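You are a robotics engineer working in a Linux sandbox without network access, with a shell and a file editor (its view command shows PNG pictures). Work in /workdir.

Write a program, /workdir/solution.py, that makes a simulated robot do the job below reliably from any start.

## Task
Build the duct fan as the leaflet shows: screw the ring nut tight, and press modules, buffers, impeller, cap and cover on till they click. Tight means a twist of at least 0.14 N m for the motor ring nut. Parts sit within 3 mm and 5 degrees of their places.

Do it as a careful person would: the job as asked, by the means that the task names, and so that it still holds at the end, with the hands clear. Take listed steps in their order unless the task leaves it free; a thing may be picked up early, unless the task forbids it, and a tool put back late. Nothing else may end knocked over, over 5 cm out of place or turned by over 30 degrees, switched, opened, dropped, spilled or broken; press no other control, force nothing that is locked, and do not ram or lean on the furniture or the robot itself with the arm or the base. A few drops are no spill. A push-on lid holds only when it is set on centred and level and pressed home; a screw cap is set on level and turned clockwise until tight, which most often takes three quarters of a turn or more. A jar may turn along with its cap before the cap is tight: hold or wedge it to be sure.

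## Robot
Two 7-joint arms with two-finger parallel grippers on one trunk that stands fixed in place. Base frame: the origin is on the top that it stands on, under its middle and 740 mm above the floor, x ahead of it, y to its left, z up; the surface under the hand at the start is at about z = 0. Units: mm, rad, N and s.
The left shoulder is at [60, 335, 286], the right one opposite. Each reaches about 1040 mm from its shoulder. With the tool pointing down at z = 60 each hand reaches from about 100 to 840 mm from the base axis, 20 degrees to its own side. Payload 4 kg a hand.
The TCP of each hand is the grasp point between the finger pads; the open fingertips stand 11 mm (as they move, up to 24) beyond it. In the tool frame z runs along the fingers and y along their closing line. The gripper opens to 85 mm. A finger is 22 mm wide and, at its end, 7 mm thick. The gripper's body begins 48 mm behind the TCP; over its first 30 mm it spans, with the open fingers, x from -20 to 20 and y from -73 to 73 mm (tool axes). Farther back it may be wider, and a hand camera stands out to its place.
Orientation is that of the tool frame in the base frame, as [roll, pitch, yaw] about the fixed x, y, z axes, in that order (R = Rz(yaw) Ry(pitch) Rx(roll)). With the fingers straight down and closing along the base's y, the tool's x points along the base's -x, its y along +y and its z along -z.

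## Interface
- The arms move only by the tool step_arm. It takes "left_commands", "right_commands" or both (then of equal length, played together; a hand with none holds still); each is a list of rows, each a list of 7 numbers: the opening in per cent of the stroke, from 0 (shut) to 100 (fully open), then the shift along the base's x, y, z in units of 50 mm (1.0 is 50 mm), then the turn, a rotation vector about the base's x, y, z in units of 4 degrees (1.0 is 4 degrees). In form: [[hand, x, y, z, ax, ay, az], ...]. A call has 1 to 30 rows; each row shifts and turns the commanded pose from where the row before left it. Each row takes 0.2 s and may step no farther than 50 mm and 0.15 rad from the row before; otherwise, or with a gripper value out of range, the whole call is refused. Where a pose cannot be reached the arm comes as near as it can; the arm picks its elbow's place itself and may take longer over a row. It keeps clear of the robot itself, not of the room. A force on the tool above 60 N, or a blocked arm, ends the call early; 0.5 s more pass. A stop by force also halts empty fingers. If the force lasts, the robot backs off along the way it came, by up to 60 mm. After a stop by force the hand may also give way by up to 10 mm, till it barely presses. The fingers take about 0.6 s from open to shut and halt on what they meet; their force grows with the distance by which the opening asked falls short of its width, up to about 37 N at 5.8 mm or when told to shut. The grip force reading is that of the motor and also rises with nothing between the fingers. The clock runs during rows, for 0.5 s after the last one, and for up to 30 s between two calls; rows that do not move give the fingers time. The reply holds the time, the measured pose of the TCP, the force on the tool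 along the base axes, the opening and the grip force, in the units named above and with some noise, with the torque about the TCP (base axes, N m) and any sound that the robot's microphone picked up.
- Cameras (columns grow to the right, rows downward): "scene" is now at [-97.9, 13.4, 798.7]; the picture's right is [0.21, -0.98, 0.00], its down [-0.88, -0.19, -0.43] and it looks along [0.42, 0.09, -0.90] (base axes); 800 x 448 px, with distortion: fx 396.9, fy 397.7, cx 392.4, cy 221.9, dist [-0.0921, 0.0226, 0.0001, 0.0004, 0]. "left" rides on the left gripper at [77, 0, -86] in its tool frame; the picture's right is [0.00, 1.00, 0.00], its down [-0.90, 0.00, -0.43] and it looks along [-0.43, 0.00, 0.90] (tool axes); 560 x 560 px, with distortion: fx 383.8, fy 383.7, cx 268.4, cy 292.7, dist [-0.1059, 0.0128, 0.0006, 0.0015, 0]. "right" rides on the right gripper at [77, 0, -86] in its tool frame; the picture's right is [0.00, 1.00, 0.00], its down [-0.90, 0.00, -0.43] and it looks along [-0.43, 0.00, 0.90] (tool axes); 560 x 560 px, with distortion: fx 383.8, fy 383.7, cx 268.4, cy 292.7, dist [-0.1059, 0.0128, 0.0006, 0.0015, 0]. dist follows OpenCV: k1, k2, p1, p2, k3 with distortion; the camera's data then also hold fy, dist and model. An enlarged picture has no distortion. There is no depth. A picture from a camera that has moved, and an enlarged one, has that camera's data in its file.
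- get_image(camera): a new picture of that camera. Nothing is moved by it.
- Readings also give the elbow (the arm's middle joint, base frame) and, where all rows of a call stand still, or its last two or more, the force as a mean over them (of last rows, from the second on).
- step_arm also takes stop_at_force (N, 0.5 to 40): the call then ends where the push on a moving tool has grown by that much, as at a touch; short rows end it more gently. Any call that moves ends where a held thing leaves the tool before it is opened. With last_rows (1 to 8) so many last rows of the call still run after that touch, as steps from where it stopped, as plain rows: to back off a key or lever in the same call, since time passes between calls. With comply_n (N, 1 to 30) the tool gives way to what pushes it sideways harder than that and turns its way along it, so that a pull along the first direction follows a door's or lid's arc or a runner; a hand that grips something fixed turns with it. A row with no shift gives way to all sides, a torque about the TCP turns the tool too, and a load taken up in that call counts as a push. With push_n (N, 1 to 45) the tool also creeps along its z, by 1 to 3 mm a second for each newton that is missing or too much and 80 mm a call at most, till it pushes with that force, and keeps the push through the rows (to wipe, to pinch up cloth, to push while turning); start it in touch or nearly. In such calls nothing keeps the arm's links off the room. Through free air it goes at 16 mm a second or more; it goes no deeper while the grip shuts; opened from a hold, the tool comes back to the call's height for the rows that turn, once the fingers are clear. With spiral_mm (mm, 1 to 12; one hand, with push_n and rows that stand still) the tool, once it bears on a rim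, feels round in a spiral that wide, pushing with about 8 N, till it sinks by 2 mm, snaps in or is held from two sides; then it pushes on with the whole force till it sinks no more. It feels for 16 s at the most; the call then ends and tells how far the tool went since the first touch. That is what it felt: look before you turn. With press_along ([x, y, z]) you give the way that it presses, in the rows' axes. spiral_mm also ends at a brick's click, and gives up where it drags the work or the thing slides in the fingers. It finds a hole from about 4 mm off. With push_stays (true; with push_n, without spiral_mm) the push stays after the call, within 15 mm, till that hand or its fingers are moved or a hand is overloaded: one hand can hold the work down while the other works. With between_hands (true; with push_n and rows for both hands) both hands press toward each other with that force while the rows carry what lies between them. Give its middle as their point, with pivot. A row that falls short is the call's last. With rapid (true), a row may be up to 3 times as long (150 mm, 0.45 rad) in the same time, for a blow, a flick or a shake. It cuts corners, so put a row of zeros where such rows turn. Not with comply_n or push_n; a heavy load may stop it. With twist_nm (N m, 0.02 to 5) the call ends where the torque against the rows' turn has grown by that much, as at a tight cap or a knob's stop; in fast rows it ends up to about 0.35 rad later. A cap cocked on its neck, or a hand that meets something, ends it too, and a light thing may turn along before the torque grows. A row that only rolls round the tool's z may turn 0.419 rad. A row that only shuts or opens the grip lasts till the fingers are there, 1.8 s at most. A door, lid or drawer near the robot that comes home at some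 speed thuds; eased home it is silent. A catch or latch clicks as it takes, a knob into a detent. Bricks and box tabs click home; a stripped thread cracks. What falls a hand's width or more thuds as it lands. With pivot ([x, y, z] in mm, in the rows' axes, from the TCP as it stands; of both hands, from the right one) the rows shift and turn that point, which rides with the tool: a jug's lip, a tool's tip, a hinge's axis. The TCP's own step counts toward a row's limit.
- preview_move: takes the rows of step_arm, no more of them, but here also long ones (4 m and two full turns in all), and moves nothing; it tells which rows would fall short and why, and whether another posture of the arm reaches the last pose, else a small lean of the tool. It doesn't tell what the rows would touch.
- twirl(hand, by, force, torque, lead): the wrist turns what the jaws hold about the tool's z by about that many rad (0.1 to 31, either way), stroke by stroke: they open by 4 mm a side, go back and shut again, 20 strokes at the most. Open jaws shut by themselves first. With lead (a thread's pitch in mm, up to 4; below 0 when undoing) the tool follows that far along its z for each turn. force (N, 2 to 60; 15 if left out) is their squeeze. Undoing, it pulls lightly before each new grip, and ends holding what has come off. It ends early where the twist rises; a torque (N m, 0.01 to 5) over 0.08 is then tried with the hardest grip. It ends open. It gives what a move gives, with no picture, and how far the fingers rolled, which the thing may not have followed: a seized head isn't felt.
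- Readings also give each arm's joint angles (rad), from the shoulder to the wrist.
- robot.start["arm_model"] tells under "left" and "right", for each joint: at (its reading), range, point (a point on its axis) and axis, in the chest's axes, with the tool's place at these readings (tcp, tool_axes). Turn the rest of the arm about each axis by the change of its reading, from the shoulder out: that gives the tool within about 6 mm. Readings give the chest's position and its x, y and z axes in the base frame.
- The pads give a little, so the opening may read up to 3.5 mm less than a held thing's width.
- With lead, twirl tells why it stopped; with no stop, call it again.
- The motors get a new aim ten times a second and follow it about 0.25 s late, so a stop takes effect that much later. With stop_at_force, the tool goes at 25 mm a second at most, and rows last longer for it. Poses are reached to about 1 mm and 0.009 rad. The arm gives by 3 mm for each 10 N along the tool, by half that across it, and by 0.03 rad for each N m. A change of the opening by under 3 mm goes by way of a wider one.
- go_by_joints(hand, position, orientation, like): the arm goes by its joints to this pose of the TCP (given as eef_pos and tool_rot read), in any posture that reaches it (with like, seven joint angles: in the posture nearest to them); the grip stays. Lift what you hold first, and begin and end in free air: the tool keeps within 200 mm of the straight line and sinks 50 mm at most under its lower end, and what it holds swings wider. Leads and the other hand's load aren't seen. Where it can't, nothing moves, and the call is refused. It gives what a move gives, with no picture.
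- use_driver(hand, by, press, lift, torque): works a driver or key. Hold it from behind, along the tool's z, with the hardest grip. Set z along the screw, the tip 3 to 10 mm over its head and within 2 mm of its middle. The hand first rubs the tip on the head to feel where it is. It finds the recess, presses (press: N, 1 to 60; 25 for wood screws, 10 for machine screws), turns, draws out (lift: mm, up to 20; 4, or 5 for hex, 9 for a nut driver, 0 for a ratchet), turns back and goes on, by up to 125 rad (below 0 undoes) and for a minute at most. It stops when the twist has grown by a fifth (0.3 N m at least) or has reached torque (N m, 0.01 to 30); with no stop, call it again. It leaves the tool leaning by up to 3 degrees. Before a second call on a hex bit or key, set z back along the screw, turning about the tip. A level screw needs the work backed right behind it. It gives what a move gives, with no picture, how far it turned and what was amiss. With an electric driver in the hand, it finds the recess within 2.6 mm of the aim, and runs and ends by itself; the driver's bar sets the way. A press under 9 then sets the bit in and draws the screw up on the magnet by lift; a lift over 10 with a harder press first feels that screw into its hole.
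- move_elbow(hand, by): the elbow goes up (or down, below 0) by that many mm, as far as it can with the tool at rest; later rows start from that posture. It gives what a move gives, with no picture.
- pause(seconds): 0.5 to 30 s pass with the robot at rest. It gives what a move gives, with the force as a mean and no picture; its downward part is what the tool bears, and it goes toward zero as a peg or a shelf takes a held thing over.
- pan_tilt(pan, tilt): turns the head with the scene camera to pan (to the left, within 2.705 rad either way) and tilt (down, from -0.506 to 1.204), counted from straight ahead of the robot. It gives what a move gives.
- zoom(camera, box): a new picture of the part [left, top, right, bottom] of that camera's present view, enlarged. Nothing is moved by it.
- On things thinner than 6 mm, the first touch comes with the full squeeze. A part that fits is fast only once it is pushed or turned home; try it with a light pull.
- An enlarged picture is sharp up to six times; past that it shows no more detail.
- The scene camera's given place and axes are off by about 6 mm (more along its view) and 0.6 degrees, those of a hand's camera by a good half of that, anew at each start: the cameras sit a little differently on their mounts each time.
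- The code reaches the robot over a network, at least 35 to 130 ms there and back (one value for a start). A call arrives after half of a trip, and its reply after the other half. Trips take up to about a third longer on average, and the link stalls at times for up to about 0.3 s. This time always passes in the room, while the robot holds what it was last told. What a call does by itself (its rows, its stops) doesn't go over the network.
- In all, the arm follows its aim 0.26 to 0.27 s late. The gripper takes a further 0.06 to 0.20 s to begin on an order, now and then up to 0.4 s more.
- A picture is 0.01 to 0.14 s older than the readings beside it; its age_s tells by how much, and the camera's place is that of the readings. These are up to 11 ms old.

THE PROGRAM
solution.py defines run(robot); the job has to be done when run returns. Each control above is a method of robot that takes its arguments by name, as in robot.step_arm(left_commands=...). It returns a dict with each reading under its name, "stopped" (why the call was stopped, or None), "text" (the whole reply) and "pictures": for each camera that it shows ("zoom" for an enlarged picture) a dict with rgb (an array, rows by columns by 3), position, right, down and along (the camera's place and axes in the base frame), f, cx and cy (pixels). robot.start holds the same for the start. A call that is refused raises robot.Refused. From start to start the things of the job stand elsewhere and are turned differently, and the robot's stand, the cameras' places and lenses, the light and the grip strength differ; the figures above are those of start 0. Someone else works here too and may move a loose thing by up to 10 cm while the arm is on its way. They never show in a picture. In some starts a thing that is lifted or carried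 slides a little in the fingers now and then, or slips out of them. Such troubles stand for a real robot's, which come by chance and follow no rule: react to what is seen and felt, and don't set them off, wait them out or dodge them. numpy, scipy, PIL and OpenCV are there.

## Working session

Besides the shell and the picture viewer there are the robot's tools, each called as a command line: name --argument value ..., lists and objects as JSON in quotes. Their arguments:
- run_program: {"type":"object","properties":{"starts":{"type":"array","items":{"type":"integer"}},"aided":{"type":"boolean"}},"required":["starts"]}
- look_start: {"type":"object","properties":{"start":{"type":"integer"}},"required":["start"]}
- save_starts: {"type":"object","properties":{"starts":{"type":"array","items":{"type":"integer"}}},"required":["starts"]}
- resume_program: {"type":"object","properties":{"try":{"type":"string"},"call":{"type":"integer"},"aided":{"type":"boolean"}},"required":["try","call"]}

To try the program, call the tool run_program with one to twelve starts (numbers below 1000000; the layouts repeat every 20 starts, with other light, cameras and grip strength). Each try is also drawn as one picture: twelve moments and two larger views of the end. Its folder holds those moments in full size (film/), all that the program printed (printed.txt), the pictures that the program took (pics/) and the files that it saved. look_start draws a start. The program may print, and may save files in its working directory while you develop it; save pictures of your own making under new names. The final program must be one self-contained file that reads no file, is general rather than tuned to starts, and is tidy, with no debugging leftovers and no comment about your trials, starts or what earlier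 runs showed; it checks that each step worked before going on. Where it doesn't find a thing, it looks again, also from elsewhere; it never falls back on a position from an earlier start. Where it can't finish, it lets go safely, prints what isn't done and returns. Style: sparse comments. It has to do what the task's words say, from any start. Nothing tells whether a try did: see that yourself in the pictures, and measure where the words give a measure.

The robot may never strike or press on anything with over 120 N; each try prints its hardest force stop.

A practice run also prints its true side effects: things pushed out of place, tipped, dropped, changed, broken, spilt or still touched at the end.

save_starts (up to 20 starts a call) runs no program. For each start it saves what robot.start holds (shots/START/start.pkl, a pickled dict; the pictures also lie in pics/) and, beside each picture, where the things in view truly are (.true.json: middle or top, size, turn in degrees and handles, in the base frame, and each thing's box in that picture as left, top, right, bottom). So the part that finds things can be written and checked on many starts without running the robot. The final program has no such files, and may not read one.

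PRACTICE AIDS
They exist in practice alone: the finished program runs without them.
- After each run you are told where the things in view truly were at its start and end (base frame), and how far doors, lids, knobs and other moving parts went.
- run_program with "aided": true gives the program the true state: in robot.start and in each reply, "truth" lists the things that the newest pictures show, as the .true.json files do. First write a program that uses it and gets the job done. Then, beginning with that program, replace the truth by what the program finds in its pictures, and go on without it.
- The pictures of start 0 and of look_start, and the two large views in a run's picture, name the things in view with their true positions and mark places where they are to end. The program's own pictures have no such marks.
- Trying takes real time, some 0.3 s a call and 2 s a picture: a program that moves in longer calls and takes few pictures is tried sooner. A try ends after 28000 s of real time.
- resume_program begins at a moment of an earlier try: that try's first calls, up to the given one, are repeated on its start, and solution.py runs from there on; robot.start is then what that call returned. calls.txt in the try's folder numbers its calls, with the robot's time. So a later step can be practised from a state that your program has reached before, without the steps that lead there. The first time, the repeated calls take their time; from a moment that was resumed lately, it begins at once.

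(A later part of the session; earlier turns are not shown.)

```bash
cd /workdir; cat src/d_arm.py
```

```text
# ---------------------------------------------------------------- the robot

class Chain:
    """Kinematics of an arm with its elbow up."""

    def __init__(self, model, chest):
        self.zero, self.limits = np.array(model['at']), np.array(model['range'])
        self.points, self.axes = np.array(model['point']) + chest, unit(np.array(model['axis'], float))
        self.tool = from_axes(np.add(model['tcp'], chest), model['tool_axes'])
        self.shoulder = self.points[1]
        self.upper, self.fore, self.hand = length(np.diff([*self.points[1::2], place(self.tool)], axis=0))

    def forward(self, angles):
        """The tool poses, and the points and axes of the joints."""
        pose, points, axes = np.tile(np.eye(4), (len(angles), 1, 1)), [], []
        for point, axis, angle in zip(self.points, self.axes, (angles - self.zero).T):
            points.append(carry(pose, point[None])[:, 0])
            axes.append(pose[:, :3, :3] @ axis)
            pose = pose @ frame(point, np.outer(angle, axis)) @ frame(-point)
        return pose @ self.tool, np.stack(points, 1), np.stack(axes, 1)

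    def inverse(self, poses):
        """The joint angles, and how far they stay from their limits (below 0 when out of reach)."""
        wrist = place(poses) - self.hand * poses[:, :3, 2]
        span = wrist - self.shoulder
        far = length(span)
        q = np.zeros((len(poses), 7))
        q[:, 0] = np.arctan2(span[:, 1], span[:, 0]) * self.axes[0, 2]
        q[:, 3] = np.arccos(np.clip((far ** 2 - self.upper ** 2 - self.fore ** 2) / (2 * self.upper * self.fore),
                                    -0.95, 0.98))
        q[:, 1] = np.arccos(span[:, 2] / far) - np.arcsin(np.clip(self.fore * np.sin(q[:, 3]) / far, -1, 1))
        q[:, 5] = 1
        used = [0, 1, 3]
        for _ in range(4):
            _, points, axes = self.forward(q)
            rates = np.cross(axes[:, used], points[:, 5:6] - points[:, used])
            step = np.linalg.solve(rates @ rates.transpose(0, 2, 1) + 100 * np.eye(3),
                                   rates @ (wrist - points[:, 5])[..., None])
            q[:, used] += np.clip(step[..., 0], -0.5, 0.5)
        for joint, column in (4, 2), (5, 2), (6, 0):
            now, points, axes = self.forward(q)
            q[:, joint] += angle_about(axes[:, joint], now[:, :3, column], poses[:, :3, column])
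        return q, np.where(length(points[:, 5] - wrist) < 3, self.margin(q), -1)

    def follow(self, angles, poses, steps=6):
        """The same for going straight on to the poses, which the robot does with the least motion of its joints."""
        q = angles.copy()
        for remaining in range(steps, 0, -1):
            now, points, axes = self.forward(q)
            rates = np.concatenate([np.cross(axes, place(now)[:, None] - points) / 300, axes], 2)
            way = np.c_[(place(poses) - place(now)) / 300, rotation_of(poses @ inv(now))] / remaining
            q += (rates @ np.linalg.solve(rates.transpose(0, 2, 1) @ rates + 1e-4 * np.eye(6), way[..., None]))[..., 0]
        return q, np.where(length(place(self.forward(q)[0]) - place(poses)) < 6, self.margin(q), -1)

    def margin(self, angles):
        return (np.minimum(angles - self.limits[:, 0], self.limits[:, 1] - angles) - [0, 0, 0, 0, 0, 0, 0.2]).min(1)


class Link:
    """The robot and its latest readings; `latched` tells whether the last latch heard took or let go."""

    def __init__(self, robot):
        self.robot, self.state, self.latched = robot, dict(robot.start), False

    def call(self, name, **arguments):
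        try:
            reply = getattr(self.robot, name)(**arguments)
        except self.robot.Refused as refusal:
            raise Blocked(f'{name} was refused: {refusal}') from None
        self.state.update(reply)
        for sound in re.findall('snap|click|pop', ' '.join(re.findall('heard:.*', reply['text']))):
            self.latched = sound != 'pop'
        return reply


class Camera:
    def __init__(self, link, name):
        self.link, self.name = link, name
        self.lens = link.state['pictures'][name]
        self.pose = camera_pose(self.lens)
        self.offset = self.correction = np.eye(4)

    def zoom(self, points):
        """An enlarged picture of the points. `pose` is where the robot says that the camera is."""
        height, width = self.lens['rgb'].shape[:2]
        seen = carry(inv(self.offset @ self.pose @ self.correction), points)
        flat = np.clip(seen[:, :2] / np.maximum(seen[:, 2:], 1), -1.3, 1.3)
        pixels = flat * (1 + self.lens['dist'][0] * dot(flat, flat))[:, None] * self.lens['f']
        pixels += self.lens['cx'], self.lens['cy']
        size = np.array([width, height])
        half = size / 2 * np.clip((np.ptp(pixels, axis=0) / size).max(), 1 / 6, 1)
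        middle = np.clip((pixels.min(0) + pixels.max(0)) / 2, half, size - half)
        box = np.r_[middle - half, middle + half].round().astype(int).tolist()
        picture = self.link.call('zoom', camera=self.name, box=box)['pictures']['zoom']
        self.pose = camera_pose(picture)
        return View(picture['rgb'], self.offset @ self.pose @ self.correction, picture['f'],
                    (picture['cx'], picture['cy']))


class Arm:
    def __init__(self, link, side, world):
        self.link, self.side, self.world = link, side, world
        self.chain = Chain(link.state['arm_model'][side], np.array(link.state['chest position']))
        self.camera = Camera(link, side)
        self.pose = self.aim = self.measured()
        self.mount = inv(self.pose) @ self.camera.pose
        self.asked = 85.0
        self.load = None
        self.housing = None

    def read(self, name):
        return np.array(self.link.state[f'{self.side}_{name}'], float)

    def measured(self):
        return frame(self.read('eef_pos'), Rotation.from_euler('xyz', self.read('tool_rot')).as_rotvec())

    def move(self, aim, name, **arguments):
        """Makes a call that should leave the commanded pose at `aim`; tells whether it ran to its end."""
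        stopped = self.link.call(name, **arguments)['stopped']
        self.pose = self.measured()
        astray = length(place(self.pose) - place(aim)) > 3 or length(rotation_of(self.pose @ inv(aim))) > 0.04
        self.aim = self.pose if stopped or astray or 'push_n' in arguments else aim
        if self.load and (self.read('opening') < max(2, self.load.width - 5) or 'left the tool' in str(stopped)):
            self.world.lose(self)
            raise Trouble('the part is not between the fingers')
        return not stopped

    @property
    def opening(self):
        return float(np.clip(self.read('opening').round(), 0, 85))

    def outline(self):
        """Points on the hand and on what it holds, in the tool frame."""
        points = [hand(self.opening).corners]
        if self.load:
            points.append(carry(self.load.pose, self.load.kind.shape.corners))
        return np.vstack(points)

    def body(self):
        """The arm as it stands now, as things."""
        joints = self.chain.forward(self.read('joint angles')[None])[1][0]
        ends = [joints[1] * [1, 1, 0], *joints[1::2], place(self.pose) - 190 * self.pose[:3, 2]]
        links = [(Shape(Solid(52, -35, length(end - start) + 35)), pointing(start, end - start))
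                 for start, end in zip(ends, ends[1:])]
        return links + [(hand(self.opening), self.pose)]

    def obstacles(self, *without):
        return self.world.obstacles(self, without)

    def room_for_links(self, angles):
        points = self.chain.forward(angles)[1]
        along = np.linspace(points[:, 3], points[:, 5], 5, axis=1)
        along = np.concatenate([along, (points[:, 1:2] + points[:, 3:4]) / 2], axis=1)
        return clearance(self.world.tall(self), along, 100.0).min(1) - 52

    def assess(self, poses, *onward):
        """Joint angles for the poses, and a cost of being there and going straight on; infinite where the arm can't."""
        states = [self.chain.inverse(poses)]
        for further in onward:
            states.append(self.chain.follow(states[-1][0], further))
        cost = 0
        for angles, margin in states:
            room = self.room_for_links(angles)
            strain = 8 * np.maximum(0.4 - margin, 0) + np.maximum(25 - room, 0) / 10
            cost += np.where((margin > 0.03) & (room > 5), strain, np.inf)
        return states[0][0], cost

    def effort(self, angles):
        return abs(angles - self.read('joint angles')).max(1)

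    def commands(self, steps):
        rows = np.c_[np.full(len(steps), min(self.asked / 0.85, 100)), steps / np.repeat([50, 4 * DEG], 3)]
        return {f'{self.side}_commands': rows.tolist()}

    def can_reach(self, pose):
        """Whether the robot would go straight to the pose."""
        return 'fall short' not in self.link.call('preview_move', **self.commands([self.way_to(pose) / 12] * 12))['text']

    def play(self, steps, **options):
        """Runs rows of (shift, turn); tells whether they ran to their end."""
        for batch in np.split(np.array(steps, float), range(30, len(steps), 30)):
            way = batch.sum(0)
            aim = frame(place(self.aim) + way[:3], way[3:]) @ frame(turn=rotation_of(self.aim))
            if not self.move(aim, 'step_arm', **self.commands(batch), **options):
                return False
        return True

    def way_to(self, pose):
        return np.r_[place(pose) - place(self.aim), rotation_of(pose @ inv(self.aim))]

    def glide(self, pose):
        way = self.way_to(pose)
        t = np.linspace(0, 1, 1 + int(np.ceil(max(2, length(way[:3]) / 22, length(way[3:]) / 0.075))))
        return self.play(np.outer(np.diff(t ** 3 * (10 - 15 * t + 6 * t * t)), way))

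    def feel(self, pose, force, step=4.0):
        """Moves slowly towards the pose; tells whether it got there without a touch."""
        way = self.way_to(pose)
        count = int(np.ceil(max(1, length(way[:3]) / step, length(way[3:]) / 0.04)))
        return self.play([way / count] * count, stop_at_force=force)

    def rest(self, rows, **options):
        return self.play(np.zeros((rows, 6)), **options)

    def open(self, width):
        width = min(width, 85.0)
        if width != self.asked:
            self.asked = width
            self.rest(1)

    def twirl(self, by, **options):
        """Turns the held thing along its thread; gives how far, and whether it then resisted."""
        self.move(self.aim, 'twirl', hand=self.side, by=by, lead=1.5 * np.sign(by), **options)
        self.aim, self.asked = self.pose, self.opening if by > 0 else 0
        return abs(self.link.state['fingers rolled']), 'twist' in str(self.link.state['stopped'])

    def rise(self, height=CLUTTER + 15):
        """Goes up till the hand and its load are above a height."""
        missing = height - lowest(self.pose, self.outline())
        if missing > 3 and not self.glide(self.world.withdrawn(self.aim, missing)):
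            raise Trouble('the hand was stopped on its way up')

    def travel(self, goal, least_room=2):
        """Goes through free air to the pose, rising or drawing the arm in where the direct way is blocked."""
        start, here = self.read('joint angles'), self.pose
        end = self.chain.inverse(goal[None])[0][0]
        between = start + np.outer([0, 0.2, 0.8, 1], end - start)
        drawn_in = self.chain.forward(np.array([(q[0], 0.15, 0, 1.7, 0, np.pi - 1.85, q[6]) for q in between]))[0]
        stops = np.array([here, raised(here, 90), *drawn_in, raised(goal, 90), goal])
        angles, cost = self.assess(stops)
        angles[0] = start
        points, things = self.outline(), self.obstacles()

        @lru_cache(None)
        def room_on(first, second):
            path = np.linspace(angles[first], angles[second], 24)
            swept = carry(self.chain.forward(path)[0], points)
            room = np.minimum(clearance(things, swept).min(1), self.room_for_links(path) + 8)
            heights = swept[..., 2].min(1)
            if np.isinf(cost[second]) or heights.min() < min(CLUTTER + 10, heights[0], heights[-1]) - 12:
                return -np.inf
            return np.inf if room.min() > room[0] - 1 and room[-1] > 5 else room.min()

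        routes = [[0, *by_way_of, 7] for count in range(5) for by_way_of in combinations(range(1, 7), count)]
        route = next((route for margin in (20, 10, least_room) for route in routes
                      if all(room_on(*leg) > margin for leg in zip(route, route[1:]))), None)
        if route is None:
            raise Blocked('there is no free way')
        for stop, like in zip(stops[route][1:], angles[route][1:]):
            if not self.move(stop, 'go_by_joints', hand=self.side, position=place(stop).tolist(), like=like.tolist(),
                             orientation=Rotation.from_matrix(stop[:3, :3]).as_euler('xyz').tolist()):
                raise Trouble(f'the {self.side} arm was stopped on its way')

    def zoom(self, points):
        self.camera.pose = self.pose @ self.mount
        view = self.camera.zoom(points)
        self.pose = self.camera.pose @ inv(self.mount)
        view.screens = [(fingers(self.opening), self.pose)]
        return view

    def zoom_on(self, shape, pose, margin):
        return self.zoom(np.vstack([carry(pose, shape.corners) + shift for shift in outline(float(margin), 4)[0]]))

    def approach(self, target, radius, earlier=(), distance=205, turned=0.0, slant=(0, 35 * DEG)):
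        """Aims the camera at a ball round the target, from a side that the earlier views have not shown.

        The camera is also `turned` at least that far from each of them; `slant` bounds the
        angle between its line of sight and the vertical.
        """
        distance = max(distance, 3.3 * radius)
        aside = max(0.0, 0.5 - np.arcsin(radius / distance))
        aims = unit(np.array([(np.tan(a), -0.23, 1) for a in (-aside, 0, aside)]))
        aims = np.vstack([aims * distance * far for far in (1, 1.3, 1.7)])
        leans = frame(turn=np.array([0 * X, X, -X, Y, -Y, 1.7 * X, -1.7 * X]) * 20 * DEG)
        level = frame(target, Z * angle_about(Z, Y, self.pose[:3, 1]))
        cameras = products(level, spins(12), leans, DOWN, frame(turn=rotation_of(self.mount)), frame(-aims))
        poses, sight = cameras @ inv(self.mount), place(cameras) - target
        angles, cost = self.assess(poses)
        cost += 0.7 * self.effort(angles) + 0.8 * lean(poses @ DOWN) + 3 * (length(sight) / distance - 1)
        cost += 10 * abs(angle_between(sight, Z) - np.clip(angle_between(sight, Z), *slant))
        for view in earlier:
            cost += 12 * np.maximum(33 * DEG - angle_between(sight, view.eye - target), 0)
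            cost += 3 * np.maximum(turned - length(rotation_of(inv(view.pose) @ cameras)), 0)
        best = np.argsort(cost)[:250]
        poses, sight, cost = poses[best], sight[best], cost[best]
        things, body = self.obstacles(), carry(poses, self.outline())
        cost[(clearance(things, body).min(1) < 15) | (body[..., 2].min(1) < CLUTTER)] = np.inf
        around = target + outline(0.6 * radius, 6)[0]
        lines = around[:, None] + unit(sight)[:, None, None] * np.arange(radius, distance, 8)[:, None]
        cost += 4 * (clearance(things, lines, 2.0).min(2) < 0).mean(1)
        self.first_way(poses, cost)
        self.link.call('pause', seconds=0.5)
        return self

    def first_way(self, poses, cost):
        """Travels to the cheapest of the poses that it can get to, and gives its index."""
        best = [index for index in np.argsort(cost)[:12] if np.isfinite(cost[index])]
        for least_room, index in product((2, -4, -10), best):
            try:
                self.travel(poses[index], least_room)
                return index
            except Blocked:
                continue
        raise Blocked(f'the {self.side} arm cannot get there')

    def park(self):
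        if length(place(self.pose) - place(self.world.home(self))) > 30:
            self.rise()
            poses = self.world.home(self) @ spins(12)
            angles, cost = self.assess(poses)
            self.first_way(poses, cost + abs(angles[:, 6]) / 2 + self.effort(angles))
```

```bash
cd /workdir; cat src/e_world.py
```

```text
# ---------------------------------------------------------------- the workplace

@dataclass(eq=False)
class Part:
    """Its pose is in the base frame while it lies loose, the tool's while it is held, the housing's once fitted."""
    kind: Kind
    pose: np.ndarray
    width: float = 0

    @property
    def middle(self):
        return carry(self.pose, self.kind.shape.middle)[0]


class World:
    """What is known of where things are, and the ways of finding out."""

    def __init__(self, link):
        self.link = link
        self.bench = self.housing = None
        self.loose, self.fitted = [], []
        self.last_seen = None
        self.head = Camera(link, 'scene')
        self.arms = [Arm(link, side, self) for side in ('left', 'right')]

    def other(self, arm):
        return self.arms[arm is self.arms[0]]

    def home(self, arm):
        """A resting pose out of the cameras' and the other arm's way, with the upper arm upright."""
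        shoulder = arm.chain.shoulder * [1, 1, 0]
        aside = np.sign(shoulder[1]) * 420 + place(self.bench)[1]
        way = unit(np.array([330, aside, 0]) - shoulder)
        return frame(shoulder + 320 * way + 390 * Z, Z * (np.arctan2(way[1], way[0]) + np.pi)) @ DOWN

    @property
    def pan(self):
        return about(Z, self.link.state['head pan, tilt'][0])

    @property
    def leaflet(self):
        return LEAFLET, self.bench @ LEAFLET_STAND

    def tall(self, arm):
        """What the links of the arm could meet, with the other arm parked."""
        other = self.other(arm)
        tool = place(self.home(other))
        columns = Shape(Solid(50, 0, 760, at=other.chain.shoulder[:2]), Solid(50, 0, 340, at=arm.chain.shoulder[:2]),
                        Solid(100, tool[2] - 30, 760, at=tool[:2]))
        return [(columns, np.eye(4)), (POLE, self.pan), (WALLS, self.bench), self.leaflet]

    def withdrawn(self, poses, height):
        """The poses raised by a height: at a slant near an arm's column, which the fingers must keep clear of."""
        offsets = [(place(poses) - arm.chain.shoulder) * [1, 1, 0] for arm in self.arms]
        away = sum(unit(offset) * (length(offset) < 120)[..., None] for offset in offsets)
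        return frame((Z + 0.7 * away) * np.asarray(height)[..., None]) @ poses

    def assembly(self, housing):
        return [(HOUSING, housing)] + [(part.kind.shape, housing @ part.pose) for part in self.fitted]

    def scenery(self, without=()):
        """What stands on the table."""
        loose = [(part.kind.shape, part.pose) for part in self.loose if part not in without]
        return [(POLE_FOOT, self.pan), (CRADLE, self.bench), *self.assembly(self.housing), *loose]

    def obstacles(self, arm, without=()):
        return self.tall(arm) + [(BENCH, self.bench)] + self.scenery(without)

    def free_seats(self, kind):
        taken = [place(part.pose) for part in self.fitted if part.kind is kind]
        return [seat for seat in kind.seats if all(length(place(seat) - spot) > 5 for spot in taken)]

    def missing(self, kind):
        return len(self.free_seats(kind)) - sum(part.kind is kind for part in self.loose)

    def lose(self, arm):
        """Takes the load to have fallen straight down."""
        kind, pose = arm.load.kind, arm.pose @ arm.load.pose
        self.last_seen, arm.load = carry(pose, kind.shape.middle)[0], None
        over_housing = abs(carry(inv(self.housing), self.last_seen)[0, :2]).max() < 86
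        under = np.r_[self.last_seen[:2], kind.entry if over_housing else floor_at(self.bench, self.last_seen[None])]
        self.loose.append(Part(kind, resting(kind.shape, pose, under)))

    def turn_head(self, pan):
        self.link.call('pan_tilt', pan=pan, tilt=1.15)
        self.head.pose = camera_pose(self.link.call('get_image', camera='scene')['pictures']['scene'])

    def call_on(self, arm, spot):
        """Takes the other arm, and the head's bracket if it is near the spot, out of the way."""
        self.other(arm).park()
        bearing = np.arctan2(spot[1], spot[0])
        pan = bearing - np.sign(bearing if abs(bearing) > 0.3 else -arm.chain.shoulder[1]) * np.pi / 2
        if length(spot[:2]) < 190 and abs(pan - self.link.state['head pan, tilt'][0]) > 0.3:
            arm.park()
            self.link.call('pan_tilt', pan=pan, tilt=1.15)

    def find_housing(self):
        for pan in 0.0, 0.4, -0.4:
            self.turn_head(pan)
            rough = find_housing(self.head.zoom(ball(330 * X, 450)))
            view = self.head.zoom(ball(place(rough) + PLATE_TOP * Z, 135))
            found = search(HOUSING, products(rough, about(Z, np.array([-1.5, 0, 1.5]) * DEG)), [view], 12, 2, LEVEL, 1)[0]
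            if found.support > 0.35:
                self.bench = self.housing = level_with(view, found.pose)
                return
        raise Trouble('the housing is not found')

    def calibrate(self, arm):
        """Measures the hand camera's mount, and the housing as this arm has it."""
        plate = place(self.housing) + PLATE_TOP * Z
        self.call_on(arm, plate)
        views, sightings = [], []
        for distance, slant in 3 * [(420, (0, 0.3)), (210, (0, 0.6)), (330, (0.4, 0.7))]:
            arm.approach(plate, distance / 3.8, views[-4:], distance, 1.2, slant)
            views.append(arm.zoom(ball(plate, 110)))
            found = sight_housing(views[-1], self.housing)
            if found.support > 0.45:
                sightings.append((views[-1], found.pose))
            if len(sightings) == 6:
                break
        if len(sightings) < 4:
            raise Trouble('the housing is not seen clearly')
        arm.camera.correction, seen = calibrate(sightings, self.housing)
        arm.camera.offset = frame(-place(seen) * Z)
        arm.housing = arm.camera.offset @ seen

    def prepare(self):
        self.find_housing()
        for arm in self.arms:
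            self.calibrate(arm)
        centre = np.mean([place(arm.housing) for arm in self.arms], axis=0)
        self.head.offset = frame(centre - place(self.bench))
        self.bench = self.housing = frame(centre, rotation_of(self.arms[0].housing @ self.arms[1].housing) / 2)
        for survey in self.close_looks(self.overview(), ORDER, 10):
            self.collect(survey, PLAINEST_FIRST)

    def survey_table(self, views):
        for view in views:
            view.screens = self.scenery() + [self.leaflet] + self.arms[0].body() + self.arms[1].body()
        return Survey(views, self.bench)

    def survey_housing(self, kind):
        top = place(self.housing) + PLATE_TOP * Z
        view = self.with_nearer_arm(top, lambda arm: arm.approach(top, 100, slant=(0, 0.3)).zoom(ball(top, 125)))
        view.screens += [(part.kind.shape, self.housing @ part.pose) for part in self.fitted
                         if COLOURS[part.kind.colour][:2] == COLOURS[kind.colour][:2]]
        return Survey([view], self.bench, on_housing=True)

    def collect(self, survey, kinds, doubted=(), lenient=False):
        """Adds the missing parts of the kinds that the survey shows."""
        for kind in kinds:
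            for _ in range(self.missing(kind)):
                pose = survey.find(kind, doubted, lenient)
                if pose is None:
                    break
                self.loose.append(Part(kind, pose))
                survey.strike_out(kind.shape, pose)

    def overview(self, doubted=()):
        """Finds the loose parts anew from the head. Those that it does not see are taken to be where they were."""
        for arm in self.arms:
            arm.park()
        self.turn_head(0.0)
        far, aside = place(self.bench)[:2] + [450, 0]
        tiles = [np.array([(x, aside + left + y, 0) for x in span for y in (-230, 230)])
                 for span in ((-40, 310), (270, far)) for left in (-440, 0, 440)]
        earlier, self.loose = self.loose, []
        survey = self.survey_table([self.head.zoom(tile) for tile in tiles])
        self.collect(survey, PLAINEST_FIRST, doubted)
        for part in earlier:
            if self.missing(part.kind) and all(length(part.middle - other.middle) > 25 for other in self.loose):
                self.loose.insert(0, part)
        return survey

    def close_looks(self, overview, kinds, count):
        """While a part of the kinds is missing, yields the hands' surveys of the places likeliest to hide it."""
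        grid = overview.grid
        likely = np.exp(-(length(grid - place(self.bench)) / 420) ** 2) * (grid[..., 0] > 20)
        if self.last_seen is not None:
            likely += 2 * np.exp(-(length((grid - self.last_seen)[..., :2]) / 150) ** 2)
            if self.missing(kinds[0]) and length((self.last_seen - place(self.housing))[:2]) < 250:
                yield self.survey_housing(kinds[0])
        solid = [self.leaflet, *self.scenery(), self.arms[0].body()[0], self.arms[1].body()[0]]
        likely *= np.where(overview.source < 0, 1, 0.05) * (clearance(solid, grid, 5.0) > 4)
        likely *= length((grid - place(self.bench))[..., :2]) > 86
        for _ in range(count):
            if not any(map(self.missing, kinds)):
                return
            spot = grid.reshape(-1, 3)[np.argmax(cv2.GaussianBlur(likely, (0, 0), 15) * (likely > 0))]
            likely *= np.where(length(grid - spot) < 40, 0.2, 1)
            try:
                view = self.with_nearer_arm(spot, lambda arm: arm.approach(spot, 45, (), 330).zoom(ball(spot, 200)))
            except Blocked:
                continue
            survey = self.survey_table([view])
            yield survey
            likely *= np.where(survey.source < 0, 1, 0.02)

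    def candidates(self, kind):
        """Yields what seems to be a loose part of the kind; the search goes on from where it was if that is not so."""
        def known():
            return [part for part in reversed(self.loose) if part.kind is kind]

        doubted = []
        if not self.missing(kind):
            part = known()[0]
            yield part
            self.last_seen = part.middle
        for lenient, count in (False, 10), (True, 18):
            overview = self.overview(doubted)
            for survey in chain([overview], self.close_looks(overview, [kind], count)):
                for _ in range(3):
                    self.collect(survey, [kind], doubted, lenient)
                    if self.missing(kind):
                        break
                    doubted.append(known()[0])
                    yield doubted[-1]
            yield from known()

    def locate(self, kind):
        """A loose part of the kind, measured from close by."""
        for part in self.candidates(kind):
            if self.confirm(part):
                return part
        raise Missing(f'the {kind.name} is not found')

    def with_nearer_arm(self, spot, action):
        def awkwardness(arm):
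            far = length((spot - arm.chain.shoulder)[:2])
            return abs(far - 380) + 3 * max(150 - far, 0)

        first, second = sorted(self.arms, key=awkwardness)
        try:
            self.call_on(first, spot)
            return action(first)
        except Blocked:
            self.call_on(second, spot)
            return action(second)

    def confirm(self, part):
        """Tells whether a close look shows the part, and forgets it if not."""
        if self.with_nearer_arm(part.middle, lambda arm: self.inspect(part, arm)):
            return True
        self.loose.remove(part)
        return False

    def inspect(self, part, arm):
        """Measures the part's pose from close by; tells whether it is there."""
        kind, views, radius = part.kind, [], min(part.kind.shape.radius + 18, 125)
        pose, reach = part.pose, np.clip(0.9 * kind.shape.radius, 18, 40)
        for slant in (0, 0.6), (0, 0.6), (0.6, 1.0), (0.6, 1.0):
            middle = carry(pose, kind.shape.middle)[0]
            views.append(arm.approach(middle, radius, views, slant=slant).zoom(ball(middle, radius)))
            views[-1].screens += self.scenery([part])
            if len(views) % 2:
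                continue
            under = np.r_[middle[:2], lowest(pose, kind.shape.corners)]
            found = recognise(kind, under, views, reach, 0.6)[0]
            if found.support < 0.48:
                found = max(found, search(kind.shape, pose[None], views, reach, 1)[0], key=lambda f: f.evidence)
            self.dbg = found, views  # DEV
            if found.support < 0.25:
                return False
            pose = found.pose
            if found.support > 0.48 and (lean(pose) < 25 * DEG or kind.reversible):
                break
        if found.support > 0.38:
            part.pose = self.settled(kind, pose)
        return found.support > 0.38

    def settled(self, kind, pose):
        """The pose, right way up if it may be, and exactly flat and on the floor if it is nearly so."""
        shape = kind.shape
        if kind.reversible and lean(pose) > np.pi / 2:
            pose = pose @ turned_over(shape)
        if not kind.folds and lean(pose) > 3 * DEG:
            pose = pose @ about(Z, angle_about(pose[:3, 2], pose[:3, 1], np.cross(Z, pose[:3, 2])))
        faces = np.vstack([pose[:3, :3].T, -pose[:3, :3].T])
        up = faces[np.argmax(faces[:, 2])]
        middle, corners = carry(pose, shape.middle), carry(pose, shape.corners)
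        foot = corners[corners[:, 2].argmin()]
        floor = floor_at(self.bench, middle if angle_between(up, Z) < 3 * DEG else foot[None])[0]
        if abs(foot[2] - floor) > 5:
            return pose
        if angle_between(up, Z) < 3 * DEG:
            pose = inv(pointing((0, 0, 0), up)) @ pose
        return resting(shape, pose, np.r_[middle[0, :2], floor])

    def measure_housing(self, arm, screens=()):
        """Refits the housing in a picture from where the hand is; tells whether that worked."""
        view = arm.zoom_on(HOUSING, arm.housing, 3)
        view.screens += [*self.assembly(arm.housing)[1:], *screens]
        found = search(HOUSING, arm.housing[None], [view], 3, 1, np.array([2, 2, 0.3, 0.001, 0.001, 0.01]), 0.4)[0]
        self.dbg = found, [view]  # DEV
        if found.support > 0.36 and found.evidence > 10:
            arm.housing = found.pose
            self.housing = frame(place(found.pose) * [1, 1, 0], rotation_of(found.pose) * Z)
            return True
        return False

    def remeasure(self, arm):
        self.call_on(arm, place(self.housing))
        arm.approach(place(self.housing) + PLATE_TOP * Z, 50, (), 190, slant=(0.2, 0.4))
        self.measure_housing(arm)
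```

```bash
cd /workdir; cat src/f_plan.py src/g_job.py
```

```text
# ---------------------------------------------------------------- choosing how to hold and where to put

PLAY = 8  # the fingers open by this much more than a part's width to leave it
STEEPEST = 68 * DEG
SQUARE = np.eye(4)[None]
SKEWED = frame(turn=np.array([12 * X, -12 * X, 22 * X, -22 * X, 12 * Z, -12 * Z]) * DEG)


@dataclass
class Grasp:
    arm: Arm
    pose: np.ndarray
    held: np.ndarray
    width: float
    opening: float
    cost: float


@lru_cache(None)
def holds(kind):
    """For each grip: its width, and the tool poses in the part's frame that hold it well, with their costs."""
    result = []
    tilts = np.r_[0, np.outer([8, 16, 24, 32, 45, 60, 75, 90, 105, 120, 135, 150, 165], [-1, 1]).ravel(), 180]
    for grip in kind.grip, *kind.spare_grips:
        end = tip(grip.width)
        slides = np.array([(aside, 0, deeper) for deeper in (0, -2, -4, -6, 2) for aside in (0, -3, 3, -6, 6)])
        poses = products(grip.turns[0], frame(grip.centre), about(Y, tilts * DEG), DOWN,
                         frame(slides + (grip.depth - end) * Z))
        pads = np.array([[(x, side * (grip.width / 2 - 0.7), end - z) for x in range(-10, 11, 2) for z in range(1, 26, 2)]
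                         for side in (-1, 1)])
        touch = np.min([(kind.shape.distance(carry(poses, pad)) < 0.2).sum(1) for pad in pads], axis=0)
        cost = 2 * np.maximum(1 - touch / touch[0], 0) + np.tile(0.08 * length(slides), len(tilts))
        good = (touch > 0.4 * touch[0]) & (gap(hand(grip.width + PLAY), poses, [(kind.shape, np.eye(4))]) > 1.5)
        cost += 0.5 * (grip is not kind.grip)
        turns = grip.turns @ inv(grip.turns[0])
        result.append((grip.width, products(turns, poses[good]), np.tile(cost[good], len(turns))))
    return result


def rests(kind, tools, width, margin=1.4):
    """How a part may be set down by tools that hold it: upright, on either side, upside down; with their costs."""
    closing = unit(tools[:, :3, 1] * [1, 1, 0])
    turns = frame(turn=np.array([0, 0.5, -0.5, 1])[:, None, None] * np.pi * closing)
    lying = resting(kind.shape, turns, np.zeros(3))
    leans = lean(lying @ tools @ DOWN)
    possible = (leans < STEEPEST) & (lowest(lying @ tools, hand(width).corners) > margin)
    side = 8 if kind.may_lie else np.inf
    return lying, np.where(possible, np.array([0, side, side, 30])[:, None] + 2.5 * leans ** 4, np.inf)


def aligned(kind, held, width):
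    """Whether the hand holds the part from straight above, as fitting it needs."""
    return (width == kind.grip.width) & (lean(held @ DOWN) < 5 * DEG)


def crowding(room, least):
    return np.where(room > least, 0.25 * np.maximum(least + 9 - room, 0), np.inf)


def lift_for(poses, points, height=CLUTTER + 15):
    return np.maximum(height - lowest(poses, points), 30)


def seatings(arm, kind, held):
    """The part's possible poses in the housing, the tool poses for them, and their costs."""
    targets = products(arm.world.free_seats(kind), spins(kind.folds if kind.keyed else 24))
    poses = arm.housing @ targets @ inv(held)
    angles, cost = arm.assess(raised(poses, 75), poses)
    cost += 0.2 * arm.effort(angles)
    inward = (place(arm.housing) - place(poses)) * [1, 1, 0]
    cost -= dot(poses[:, :3, 0], inward) / 100
    things = arm.world.assembly(arm.housing) + arm.world.tall(arm)
    room = np.minimum(*(gap(hand(kind.grip.width + more), poses, things) for more in (0, PLAY)))
    return targets, poses, cost + crowding(room, -0.3) / 2


def best_grasp(world, part, avoid, skews):
    """The grasp that leads to fitting the part soonest, if any. `avoid` holds those that failed.

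    The fingers come down with one of the `skews`, and square the part up as they close.
    """
    kind, best = part.kind, None
    ways_up = [part.pose]
    if kind.reversible and lean(part.pose) > 70 * DEG:
        ways_up.append(part.pose @ turned_over(kind.shape))
    for skew, way_up, (width, tools, quality) in product(skews, ways_up, holds(kind)):
        pads = frame((tip(width) - 5) * Z)
        poses = way_up @ tools @ pads @ skew @ inv(pads)
        easy = (lean(poses @ DOWN) < STEEPEST) & (abs(poses[:, 2, 1]) < 0.5)
        for opening in width, width + PLAY:
            easy &= lowest(poses, hand(opening).corners) > 1.2
            easy[easy] = clearance([(BENCH, world.bench)], carry(poses[easy], fingers(opening).corners)).min(1) > 1.2
        if not easy.any():
            continue
        poses, held, base = poses[easy], inv(tools[easy]), quality[easy]
        base += 1.5 * lean(poses @ DOWN) ** 2 + 4 * abs(poses[:, 2, 1])
        relay = 6 + rests(kind, tools[easy], width)[1].min(0)
        for arm in world.arms:
            angles, cost = arm.assess(world.withdrawn(poses, lift_for(poses, hand(width).corners)), poses)
            for failed in avoid:
                if failed.arm is arm and length(place(failed.pose) - part.middle) < kind.shape.radius + 40:
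                    cost += 3 * np.exp(-(length(rotation_of(poses @ inv(failed.pose))) / 0.5) ** 2)
            cost += base + 0.3 * arm.effort(angles)
            reach = length((part.middle - arm.chain.shoulder)[:2])
            cost += abs(reach - 420) / 300 + max(reach - 700, 0) / 25
            direct = aligned(kind, held, width)
            fitting = seatings(arm, kind, held[np.where(direct, quality[easy], np.inf).argmin()])[2].min()
            cost += np.where(direct, np.minimum(relay, fitting / 3), relay)
            order = np.argsort(cost)
            for batch in np.array_split(order, 1 + len(order) // 60):
                if not cost[batch[0]] < (best.cost if best else np.inf):
                    break
                path = [world.withdrawn(poses[batch], up) for up in (0, 20, 55, 105)]
                around, close = world.tall(arm) + world.scenery([part]), [(kind.shape, part.pose), (BENCH, world.bench)]
                for opening, penalty in (min(max(width + 16, 22), 85), 0), (width + PLAY, 1):
                    room = np.min([gap(hand(opening), step, around) for step in path], axis=0)
                    clear = np.min([gap(hand(opening), step, close) for step in path[:2]], axis=0) > 1
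                    total = np.where(clear, cost[batch] + crowding(room, 1.5) + penalty, np.inf)
                    index = batch[total.argmin()]
                    if total.min() < (best.cost if best else np.inf):
                        best = Grasp(arm, poses[index], held[index], width, opening, total.min())
    return best


def halfway_up(poses, held, width):
    """How a part that is set down from the poses is taken up again: leaning halfway towards its top."""
    tool, top = poses[0, :3, :3], (poses[0] @ held)[:3, 2]
    pads = frame((tip(width) - 6) * Z)
    turn = about(Y, angle_about(tool[:, 1], tool[:, 2], 0.05 * tool[:, 2] - Z - top))
    poses = poses @ pads @ turn @ inv(pads)
    return poses if poses[0, 2, 0] > -0.1 else poses @ about(Z, np.pi)


def fitter_for(arm):
    """The arm that is to fit the load: the one that holds it, unless the other is much better at its seat."""
    kind, other = arm.load.kind, arm.world.other(arm)
    held = inv(frame(kind.grip.centre) @ DOWN @ frame((kind.grip.depth - tip(kind.grip.width)) * Z))
    own, others = (seatings(each, kind, held)[2].min() for each in (arm, other))
    return other if own > others + 12 else arm


def free_spots(arm, fitter, size):
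    """The best spots on a flat floor for a thing of that radius that the fitter is to take, and their costs."""
    world = arm.world
    x, y = np.meshgrid(np.arange(100, 600, 30), place(world.bench)[1] + np.arange(-540, 541, 30))
    spots = np.c_[x.ravel(), y.ravel(), 0 * x.ravel()].astype(float)
    spots = spots[abs(outside(BOARD.size, *(carry(inv(world.bench), spots)[:, :2] - BOARD.at).T)) > size + 6]
    spots[:, 2] = floor_at(world.bench, spots)
    room = clearance(world.tall(arm) + world.scenery(), spots + 8 * Z, size + 70) - size
    reach = {each: length((spots - each.chain.shoulder)[:, :2]) for each in world.arms}
    away = length((spots - place(arm.pose))[:, :2])
    cost = np.where(room > 8, (70 - room) / 12, np.inf) + sum(((reach[each] - 430) / 210) ** 2 for each in (arm, fitter))
    cost += away / 500 + 2 * (away < 40) + 3 * (np.min([length(spots), *reach.values()], axis=0) < 230)
    best = np.argsort(cost)[:100]
    return spots[best], cost[best]


def resting_places(arm):
    """Tool poses that set the load down where it is easy to take again, and their costs."""
    kind, held, fitter = arm.load.kind, arm.load.pose, fitter_for(arm)

    def strain(user, tools):
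        angles, cost = user.assess(raised(tools, lift_for(tools, arm.outline())), tools)
        room = gap(hand(arm.opening + PLAY), tools, arm.world.tall(user) + arm.world.scenery())
        return cost + 0.15 * user.effort(angles) + crowding(room, 8) / 2

    lying, posture_cost = (a[:, 0] for a in rests(kind, inv(held)[None], arm.opening, -1.5))
    for posture in np.argsort(np.minimum(posture_cost, 100 + lean(lying @ inv(held) @ DOWN))):
        flat = posture in (0, 3)
        spots, cost = free_spots(arm, fitter, length(kind.shape.corners[:, :2]).max() if flat else kind.shape.radius)
        poses = products(frame(spots), spins(12), lying[posture] @ inv(held))
        follow_up = strain(fitter, halfway_up(poses, held, arm.opening))
        cost = np.repeat(cost, 12) + strain(arm, poses) + np.minimum(follow_up, 10)
        if np.isfinite(cost).any():
            break
    return poses, cost


# ---------------------------------------------------------------- the job

AS_SEEN = np.array([3, 3, 0.1, 0.002, 0.002, 0.05])
IN_FINGERS = np.array([3, 1, 0.05, 0.0005, 0.0005, 0.002])
SLID = np.array([10, 1, 10, 0.0005, 0.5, 0.005])
TWIST = 0.28  # N m, twice what counts as tight


class Job:
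    def __init__(self, robot):
        self.link = Link(robot)
        self.world = World(self.link)

    def reach_for(self, part, failed):
        """Brings a hand over the part, and gives the grasp that it is ready for, if there is one."""
        for _ in range(6):
            grasp = best_grasp(self.world, part, failed, SQUARE) or best_grasp(self.world, part, failed, SKEWED)
            if grasp is None:
                return None
            if part.kind is COVER:
                self.world.remeasure(grasp.arm)
            self.world.call_on(grasp.arm, part.middle)
            grasp.arm.open(grasp.opening)
            try:
                grasp.arm.travel(self.world.withdrawn(grasp.pose, lift_for(grasp.pose, fingers(grasp.opening).corners)))
                if grasp.arm.can_reach(grasp.pose):
                    return grasp
            except Blocked:
                pass
            failed.append(grasp)

    def take(self, part, grasp):
        world, arm, shape = self.world, grasp.arm, part.kind.shape
        tips = fingers(grasp.opening).corners
        close_by = lift_for(grasp.pose, tips, carry(part.pose, shape.corners)[:, 2].max() + 6)
        if not arm.feel(world.withdrawn(grasp.pose, close_by), 5):
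            raise Trouble('something is in the way')
        view = arm.zoom_on(shape, part.pose, 8)
        view.screens += world.scenery([part])
        found = fit(shape, part.pose, [view], np.geomspace(3, 0.8, 8), AS_SEEN)
        if found.support < 0.45:
            again = search(shape, part.pose[None], [view], 5, 1, AS_SEEN * [1, 1, 20, 10, 10, 1], 0.6)[0]
            found = again if again.support > found.support + 0.1 else found
        self.dbg = found, [view]  # DEV
        if found.support < 0.25:
            raise Trouble(f'the {part.kind.name} is no longer where it was')
        goal = found.pose @ inv(part.pose) @ grasp.pose
        part.pose = found.pose
        arm.glide(world.withdrawn(goal, close_by))
        arm.feel(goal, 4)
        if length(arm.way_to(goal)[:3]) > 2.5:
            raise Trouble('the fingers met something on their way down')
        arm.open(0)
        held = frame(place(inv(arm.pose) @ goal) * [1, 0, 1]) @ grasp.held
        if not grasp.width - 3 < arm.read('opening') < grasp.width + 4:
            arm.open(grasp.opening)
            raise Trouble(f'the fingers did not close on the {part.kind.name}')
        world.loose.remove(part)
        arm.load = Part(part.kind, held, grasp.width)

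    def lift(self, arm):
        """Takes the load up unless the housing would come along; tells whether it did."""
        on_housing = lowest(arm.pose @ arm.load.pose, arm.load.kind.shape.corners) > 50
        if on_housing and arm.load.kind is not MOTOR and not arm.feel(raised(arm.aim, 10), 3.2, 2):
            return False
        arm.rise()
        return True

    def measure_load(self, arm):
        """Measures how the part sits in the fingers, where it may have slid."""
        load, shape = arm.load, arm.load.kind.shape
        view = arm.zoom_on(shape, arm.pose @ load.pose, 10)
        tool, expected = arm.pose, arm.pose @ load.pose
        found = fit(shape, expected, [view], np.geomspace(3, 0.8, 9), IN_FINGERS, tool)
        pads = tool @ frame((tip(arm.opening) - 6) * Z)
        tilts = np.arange(-6, 7) * 6 * DEG if found.support < 0.4 else 0
        starts = products(pads, frame(np.outer([0, -4, 4, 8], Z)), about(Y, tilts), inv(pads) @ expected)
        slid = search(shape, starts, [view], 10, 4, SLID, 0.6, tool)[0]
        self.dbg4 = found, slid  # DEV
        moved = inv(found.pose) @ slid.pose
        difference = max(length(place(moved)) / 2, length(rotation_of(moved)) / (2.5 * DEG)) * min(1, shape.radius / 20)
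        if (found.support < 0.4 or difference > 1) and slid.support > found.support + 0.04:
            found = slid
        self.dbg = found, [view]  # DEV
        if found.support < 0.3:
            raise Trouble(f'the {load.kind.name} is not seen in the fingers')
        load.pose = inv(tool) @ found.pose

    def release(self, arm):
        """Lets go, and gives the part as it then lies."""
        part = Part(arm.load.kind, arm.pose @ arm.load.pose)
        arm.load = None
        self.world.loose.append(part)
        arm.open(arm.opening + PLAY)
        return part

    def put_aside(self, arm):
        arm.rise()
        poses, cost = resting_places(arm)
        goal = poses[arm.first_way(raised(poses, lift_for(poses, arm.outline())), cost)]
        arm.feel(raised(goal, 8), 4)
        arm.feel(raised(goal, -8), 2.5, 1.5)
        self.release(arm)
        arm.rise()

    def aim(self, arm):
        """Brings the load to just above its seat, and gives its pose there in the housing."""
        kind = arm.load.kind
        targets, poses, cost = seatings(arm, kind, arm.load.pose)
        seat_height = place(targets)[0, 2]
        target = targets[arm.first_way(raised(poses, max(kind.entry + 15, 128) - seat_height), cost)]

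        def above(height):
            return raised(arm.housing @ target @ inv(arm.load.pose), kind.entry + height - seat_height)

        arm.feel(above(16), 4)
        self.measure_load(arm)
        if kind is not COVER:
            self.world.measure_housing(arm, [(kind.shape, arm.pose @ arm.load.pose)])
        if not aligned(kind, arm.load.pose, kind.grip.width) or np.isinf(seatings(arm, kind, arm.load.pose)[2]).all():
            raise Trouble(f'the {kind.name} has slid in the fingers')
        if not arm.feel(above(4), 4, 2):
            raise Trouble('something is in the way over the seat')
        return target

    def nearest_seat(self, arm):
        """The pose in the housing that the load is stuck on its way to."""
        kind, pose = arm.load.kind, inv(arm.housing) @ arm.pose @ arm.load.pose
        for target in products(self.world.free_seats(kind), spins(kind.folds if kind.keyed else 24)):
            if length(place(pose)[:2] - place(target)[:2]) < 5 and length(rotation_of(pose @ inv(target))) < 12 * DEG:
                return target
        raise Trouble(f'the {self.release(arm).kind.name} sticks')

    def insert(self, arm, target):
        kind, link, held = arm.load.kind, self.link, arm.load.pose
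        link.latched = False

        def missing():
            return place(arm.pose @ held)[2] - place(arm.housing @ target)[2]

        def is_in():
            return link.latched or missing() < (8.5 if kind is NUT else 3)

        arm.feel(raised(arm.aim, -missing() - 3), 4, 1.5)
        if kind is NUT and not is_in():
            arm.rest(6, push_n=6)
        if not is_in():
            arm.rest(6, push_n=10, spiral_mm=3)
        if not is_in():
            if not self.lift(arm):
                self.release(arm)
            raise Trouble(f'the {kind.name} does not go in')
        if kind is NUT:
            self.screw(arm, missing)
        elif not link.latched:
            arm.rest(8, push_n=10 if kind.clicks else 5)
        felt_home = abs(missing()) < 2.5
        part = self.release(arm)
        seen_home = self.check_fit(arm, kind, target)
        for _ in range(2):
            if kind.clicks and seen_home and not link.latched:
                self.press(arm, kind, target)
                seen_home = self.check_fit(arm, kind, target)
        if not (kind is NUT or (link.latched if kind.clicks else felt_home and seen_home)):
            raise Trouble(f'the {kind.name} is not home')
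        self.world.loose.remove(part)
        self.world.fitted.append(Part(kind, target))

    def press(self, arm, kind, target):
        """Presses a part home with the fingertips."""
        top = carry(arm.housing @ target, kind.shape.corners[:, 2].max() * Z)[0]
        heading = frame(top + tip(10) * Z, Z * angle_about(Z, Y, arm.aim[:3, 1])) @ DOWN
        arm.open(10)
        arm.glide(raised(heading, 14))
        arm.feel(raised(heading, -4), 4, 2)
        for force in 15, 25, 40:
            if not self.link.latched:
                arm.rest(8, push_n=force)

    def screw(self, arm, missing):
        """Turns the nut down till it twice resists with the full twist. One that jams or does not take is undone."""
        load, arm.load, total = arm.load, None, 0
        for _ in range(4):
            rolled, resisted = arm.twirl(25, torque=TWIST)
            total += rolled
            if resisted and rolled < 1 or total > 40:
                break
        self.dbg5 = missing()  # DEV
        tight = resisted and (total > 13 or missing() < 3)
        if not tight:
            arm.twirl(-min(total + 3, 31))
        arm.load = load
        if not tight:
            if arm.read('opening') > load.width + 4 or not self.lift(arm):
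                self.release(arm)
            raise Trouble('the ring nut does not get tight')

    def check_fit(self, arm, kind, target):
        """Rises from the part, and tells whether it is seen at its seat."""
        world = self.world
        arm.rise(max(carry(target, kind.shape.corners)[:, 2].max() + 20, CLUTTER + 15))
        if kind is not COVER:
            world.measure_housing(arm, [(kind.shape, arm.housing @ target)])
        seat = arm.housing @ target
        view = arm.zoom_on(kind.shape, seat, 8)
        view.screens += world.assembly(arm.housing)
        yaws = spins(1) if kind.keyed or not kind.folds else spins(6, 2 * np.pi / kind.folds)
        found = search(kind.shape, seat @ yaws, [view], 4, 2, np.array([0.3, 0.3, 4, 0.02, 0.02, 0.3]), 0.6)[0]
        self.dbg = found, [view]  # DEV
        self.dbg3 = place(inv(seat) @ found.pose), lean(inv(seat) @ found.pose)  # DEV
        return found.support > 0.3 and length(place(found.pose) - place(seat)) < 6 and lean(found.pose) < 4 * DEG

    def recover(self):
        """Leaves both hands empty and in free air."""
        for arm in self.world.arms:
            if arm.load:
                self.put_aside(arm)
            if arm.asked == 0:
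                arm.open(arm.opening + PLAY)
            arm.rise()

    def choose(self, kind, failed):
        """Reaches for a part of the kind or, where there is no room for that, for a neighbour that is in the way."""
        world, wanted = self.world, self.world.locate(kind)

        def apart(part):
            return length(part.middle - wanted.middle) - part.kind.shape.radius if part is not wanted else -np.inf

        for part in sorted(world.loose, key=apart)[:3]:
            if part is wanted or apart(part) < 110 and world.confirm(part):
                grasp = self.reach_for(part, failed)
                if grasp:
                    return part, grasp
        raise Trouble(f'there is no way to take hold of the {kind.name}')

    def fit_one(self, kind):
        failed = []
        for _ in range(14):
            try:
                self.recover()
                part, grasp = self.choose(kind, failed)
                arm = grasp.arm
                failed.append(grasp)
                self.take(part, grasp)
                failed.pop()
                if not self.lift(arm):
                    return self.insert(arm, self.nearest_seat(arm))
                self.measure_load(arm)
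                if part.kind is kind and aligned(kind, arm.load.pose, grasp.width):
                    return self.insert(arm, self.aim(arm))
            except Missing:
                raise
            except (Trouble, ValueError) as trouble:
                print(f'Trying again: {trouble}.')
        raise Trouble(f'the {kind.name} could not be fitted')

    def build(self):
        self.world.prepare()
        for kind in ORDER:
            while self.world.free_seats(kind):
                self.fit_one(kind)

    def withdraw(self):
        """Sets down what is held and takes the hands away."""
        for _ in range(3 * (self.world.bench is not None)):
            try:
                self.recover()
                for arm in self.world.arms:
                    arm.park()
                return
            except Trouble as trouble:
                print(f'While withdrawing: {trouble}.')


def run(robot):
    job = Job(robot)
    try:
        job.build()
    except (Trouble, ValueError) as trouble:
        print(f'Stopped: {trouble}.')
    job.withdraw()
    undone = [kind.name for kind in ORDER if job.world.free_seats(kind)]
    print('Not fitted: ' + ', '.join(undone) if undone else 'The fan is built.')
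```

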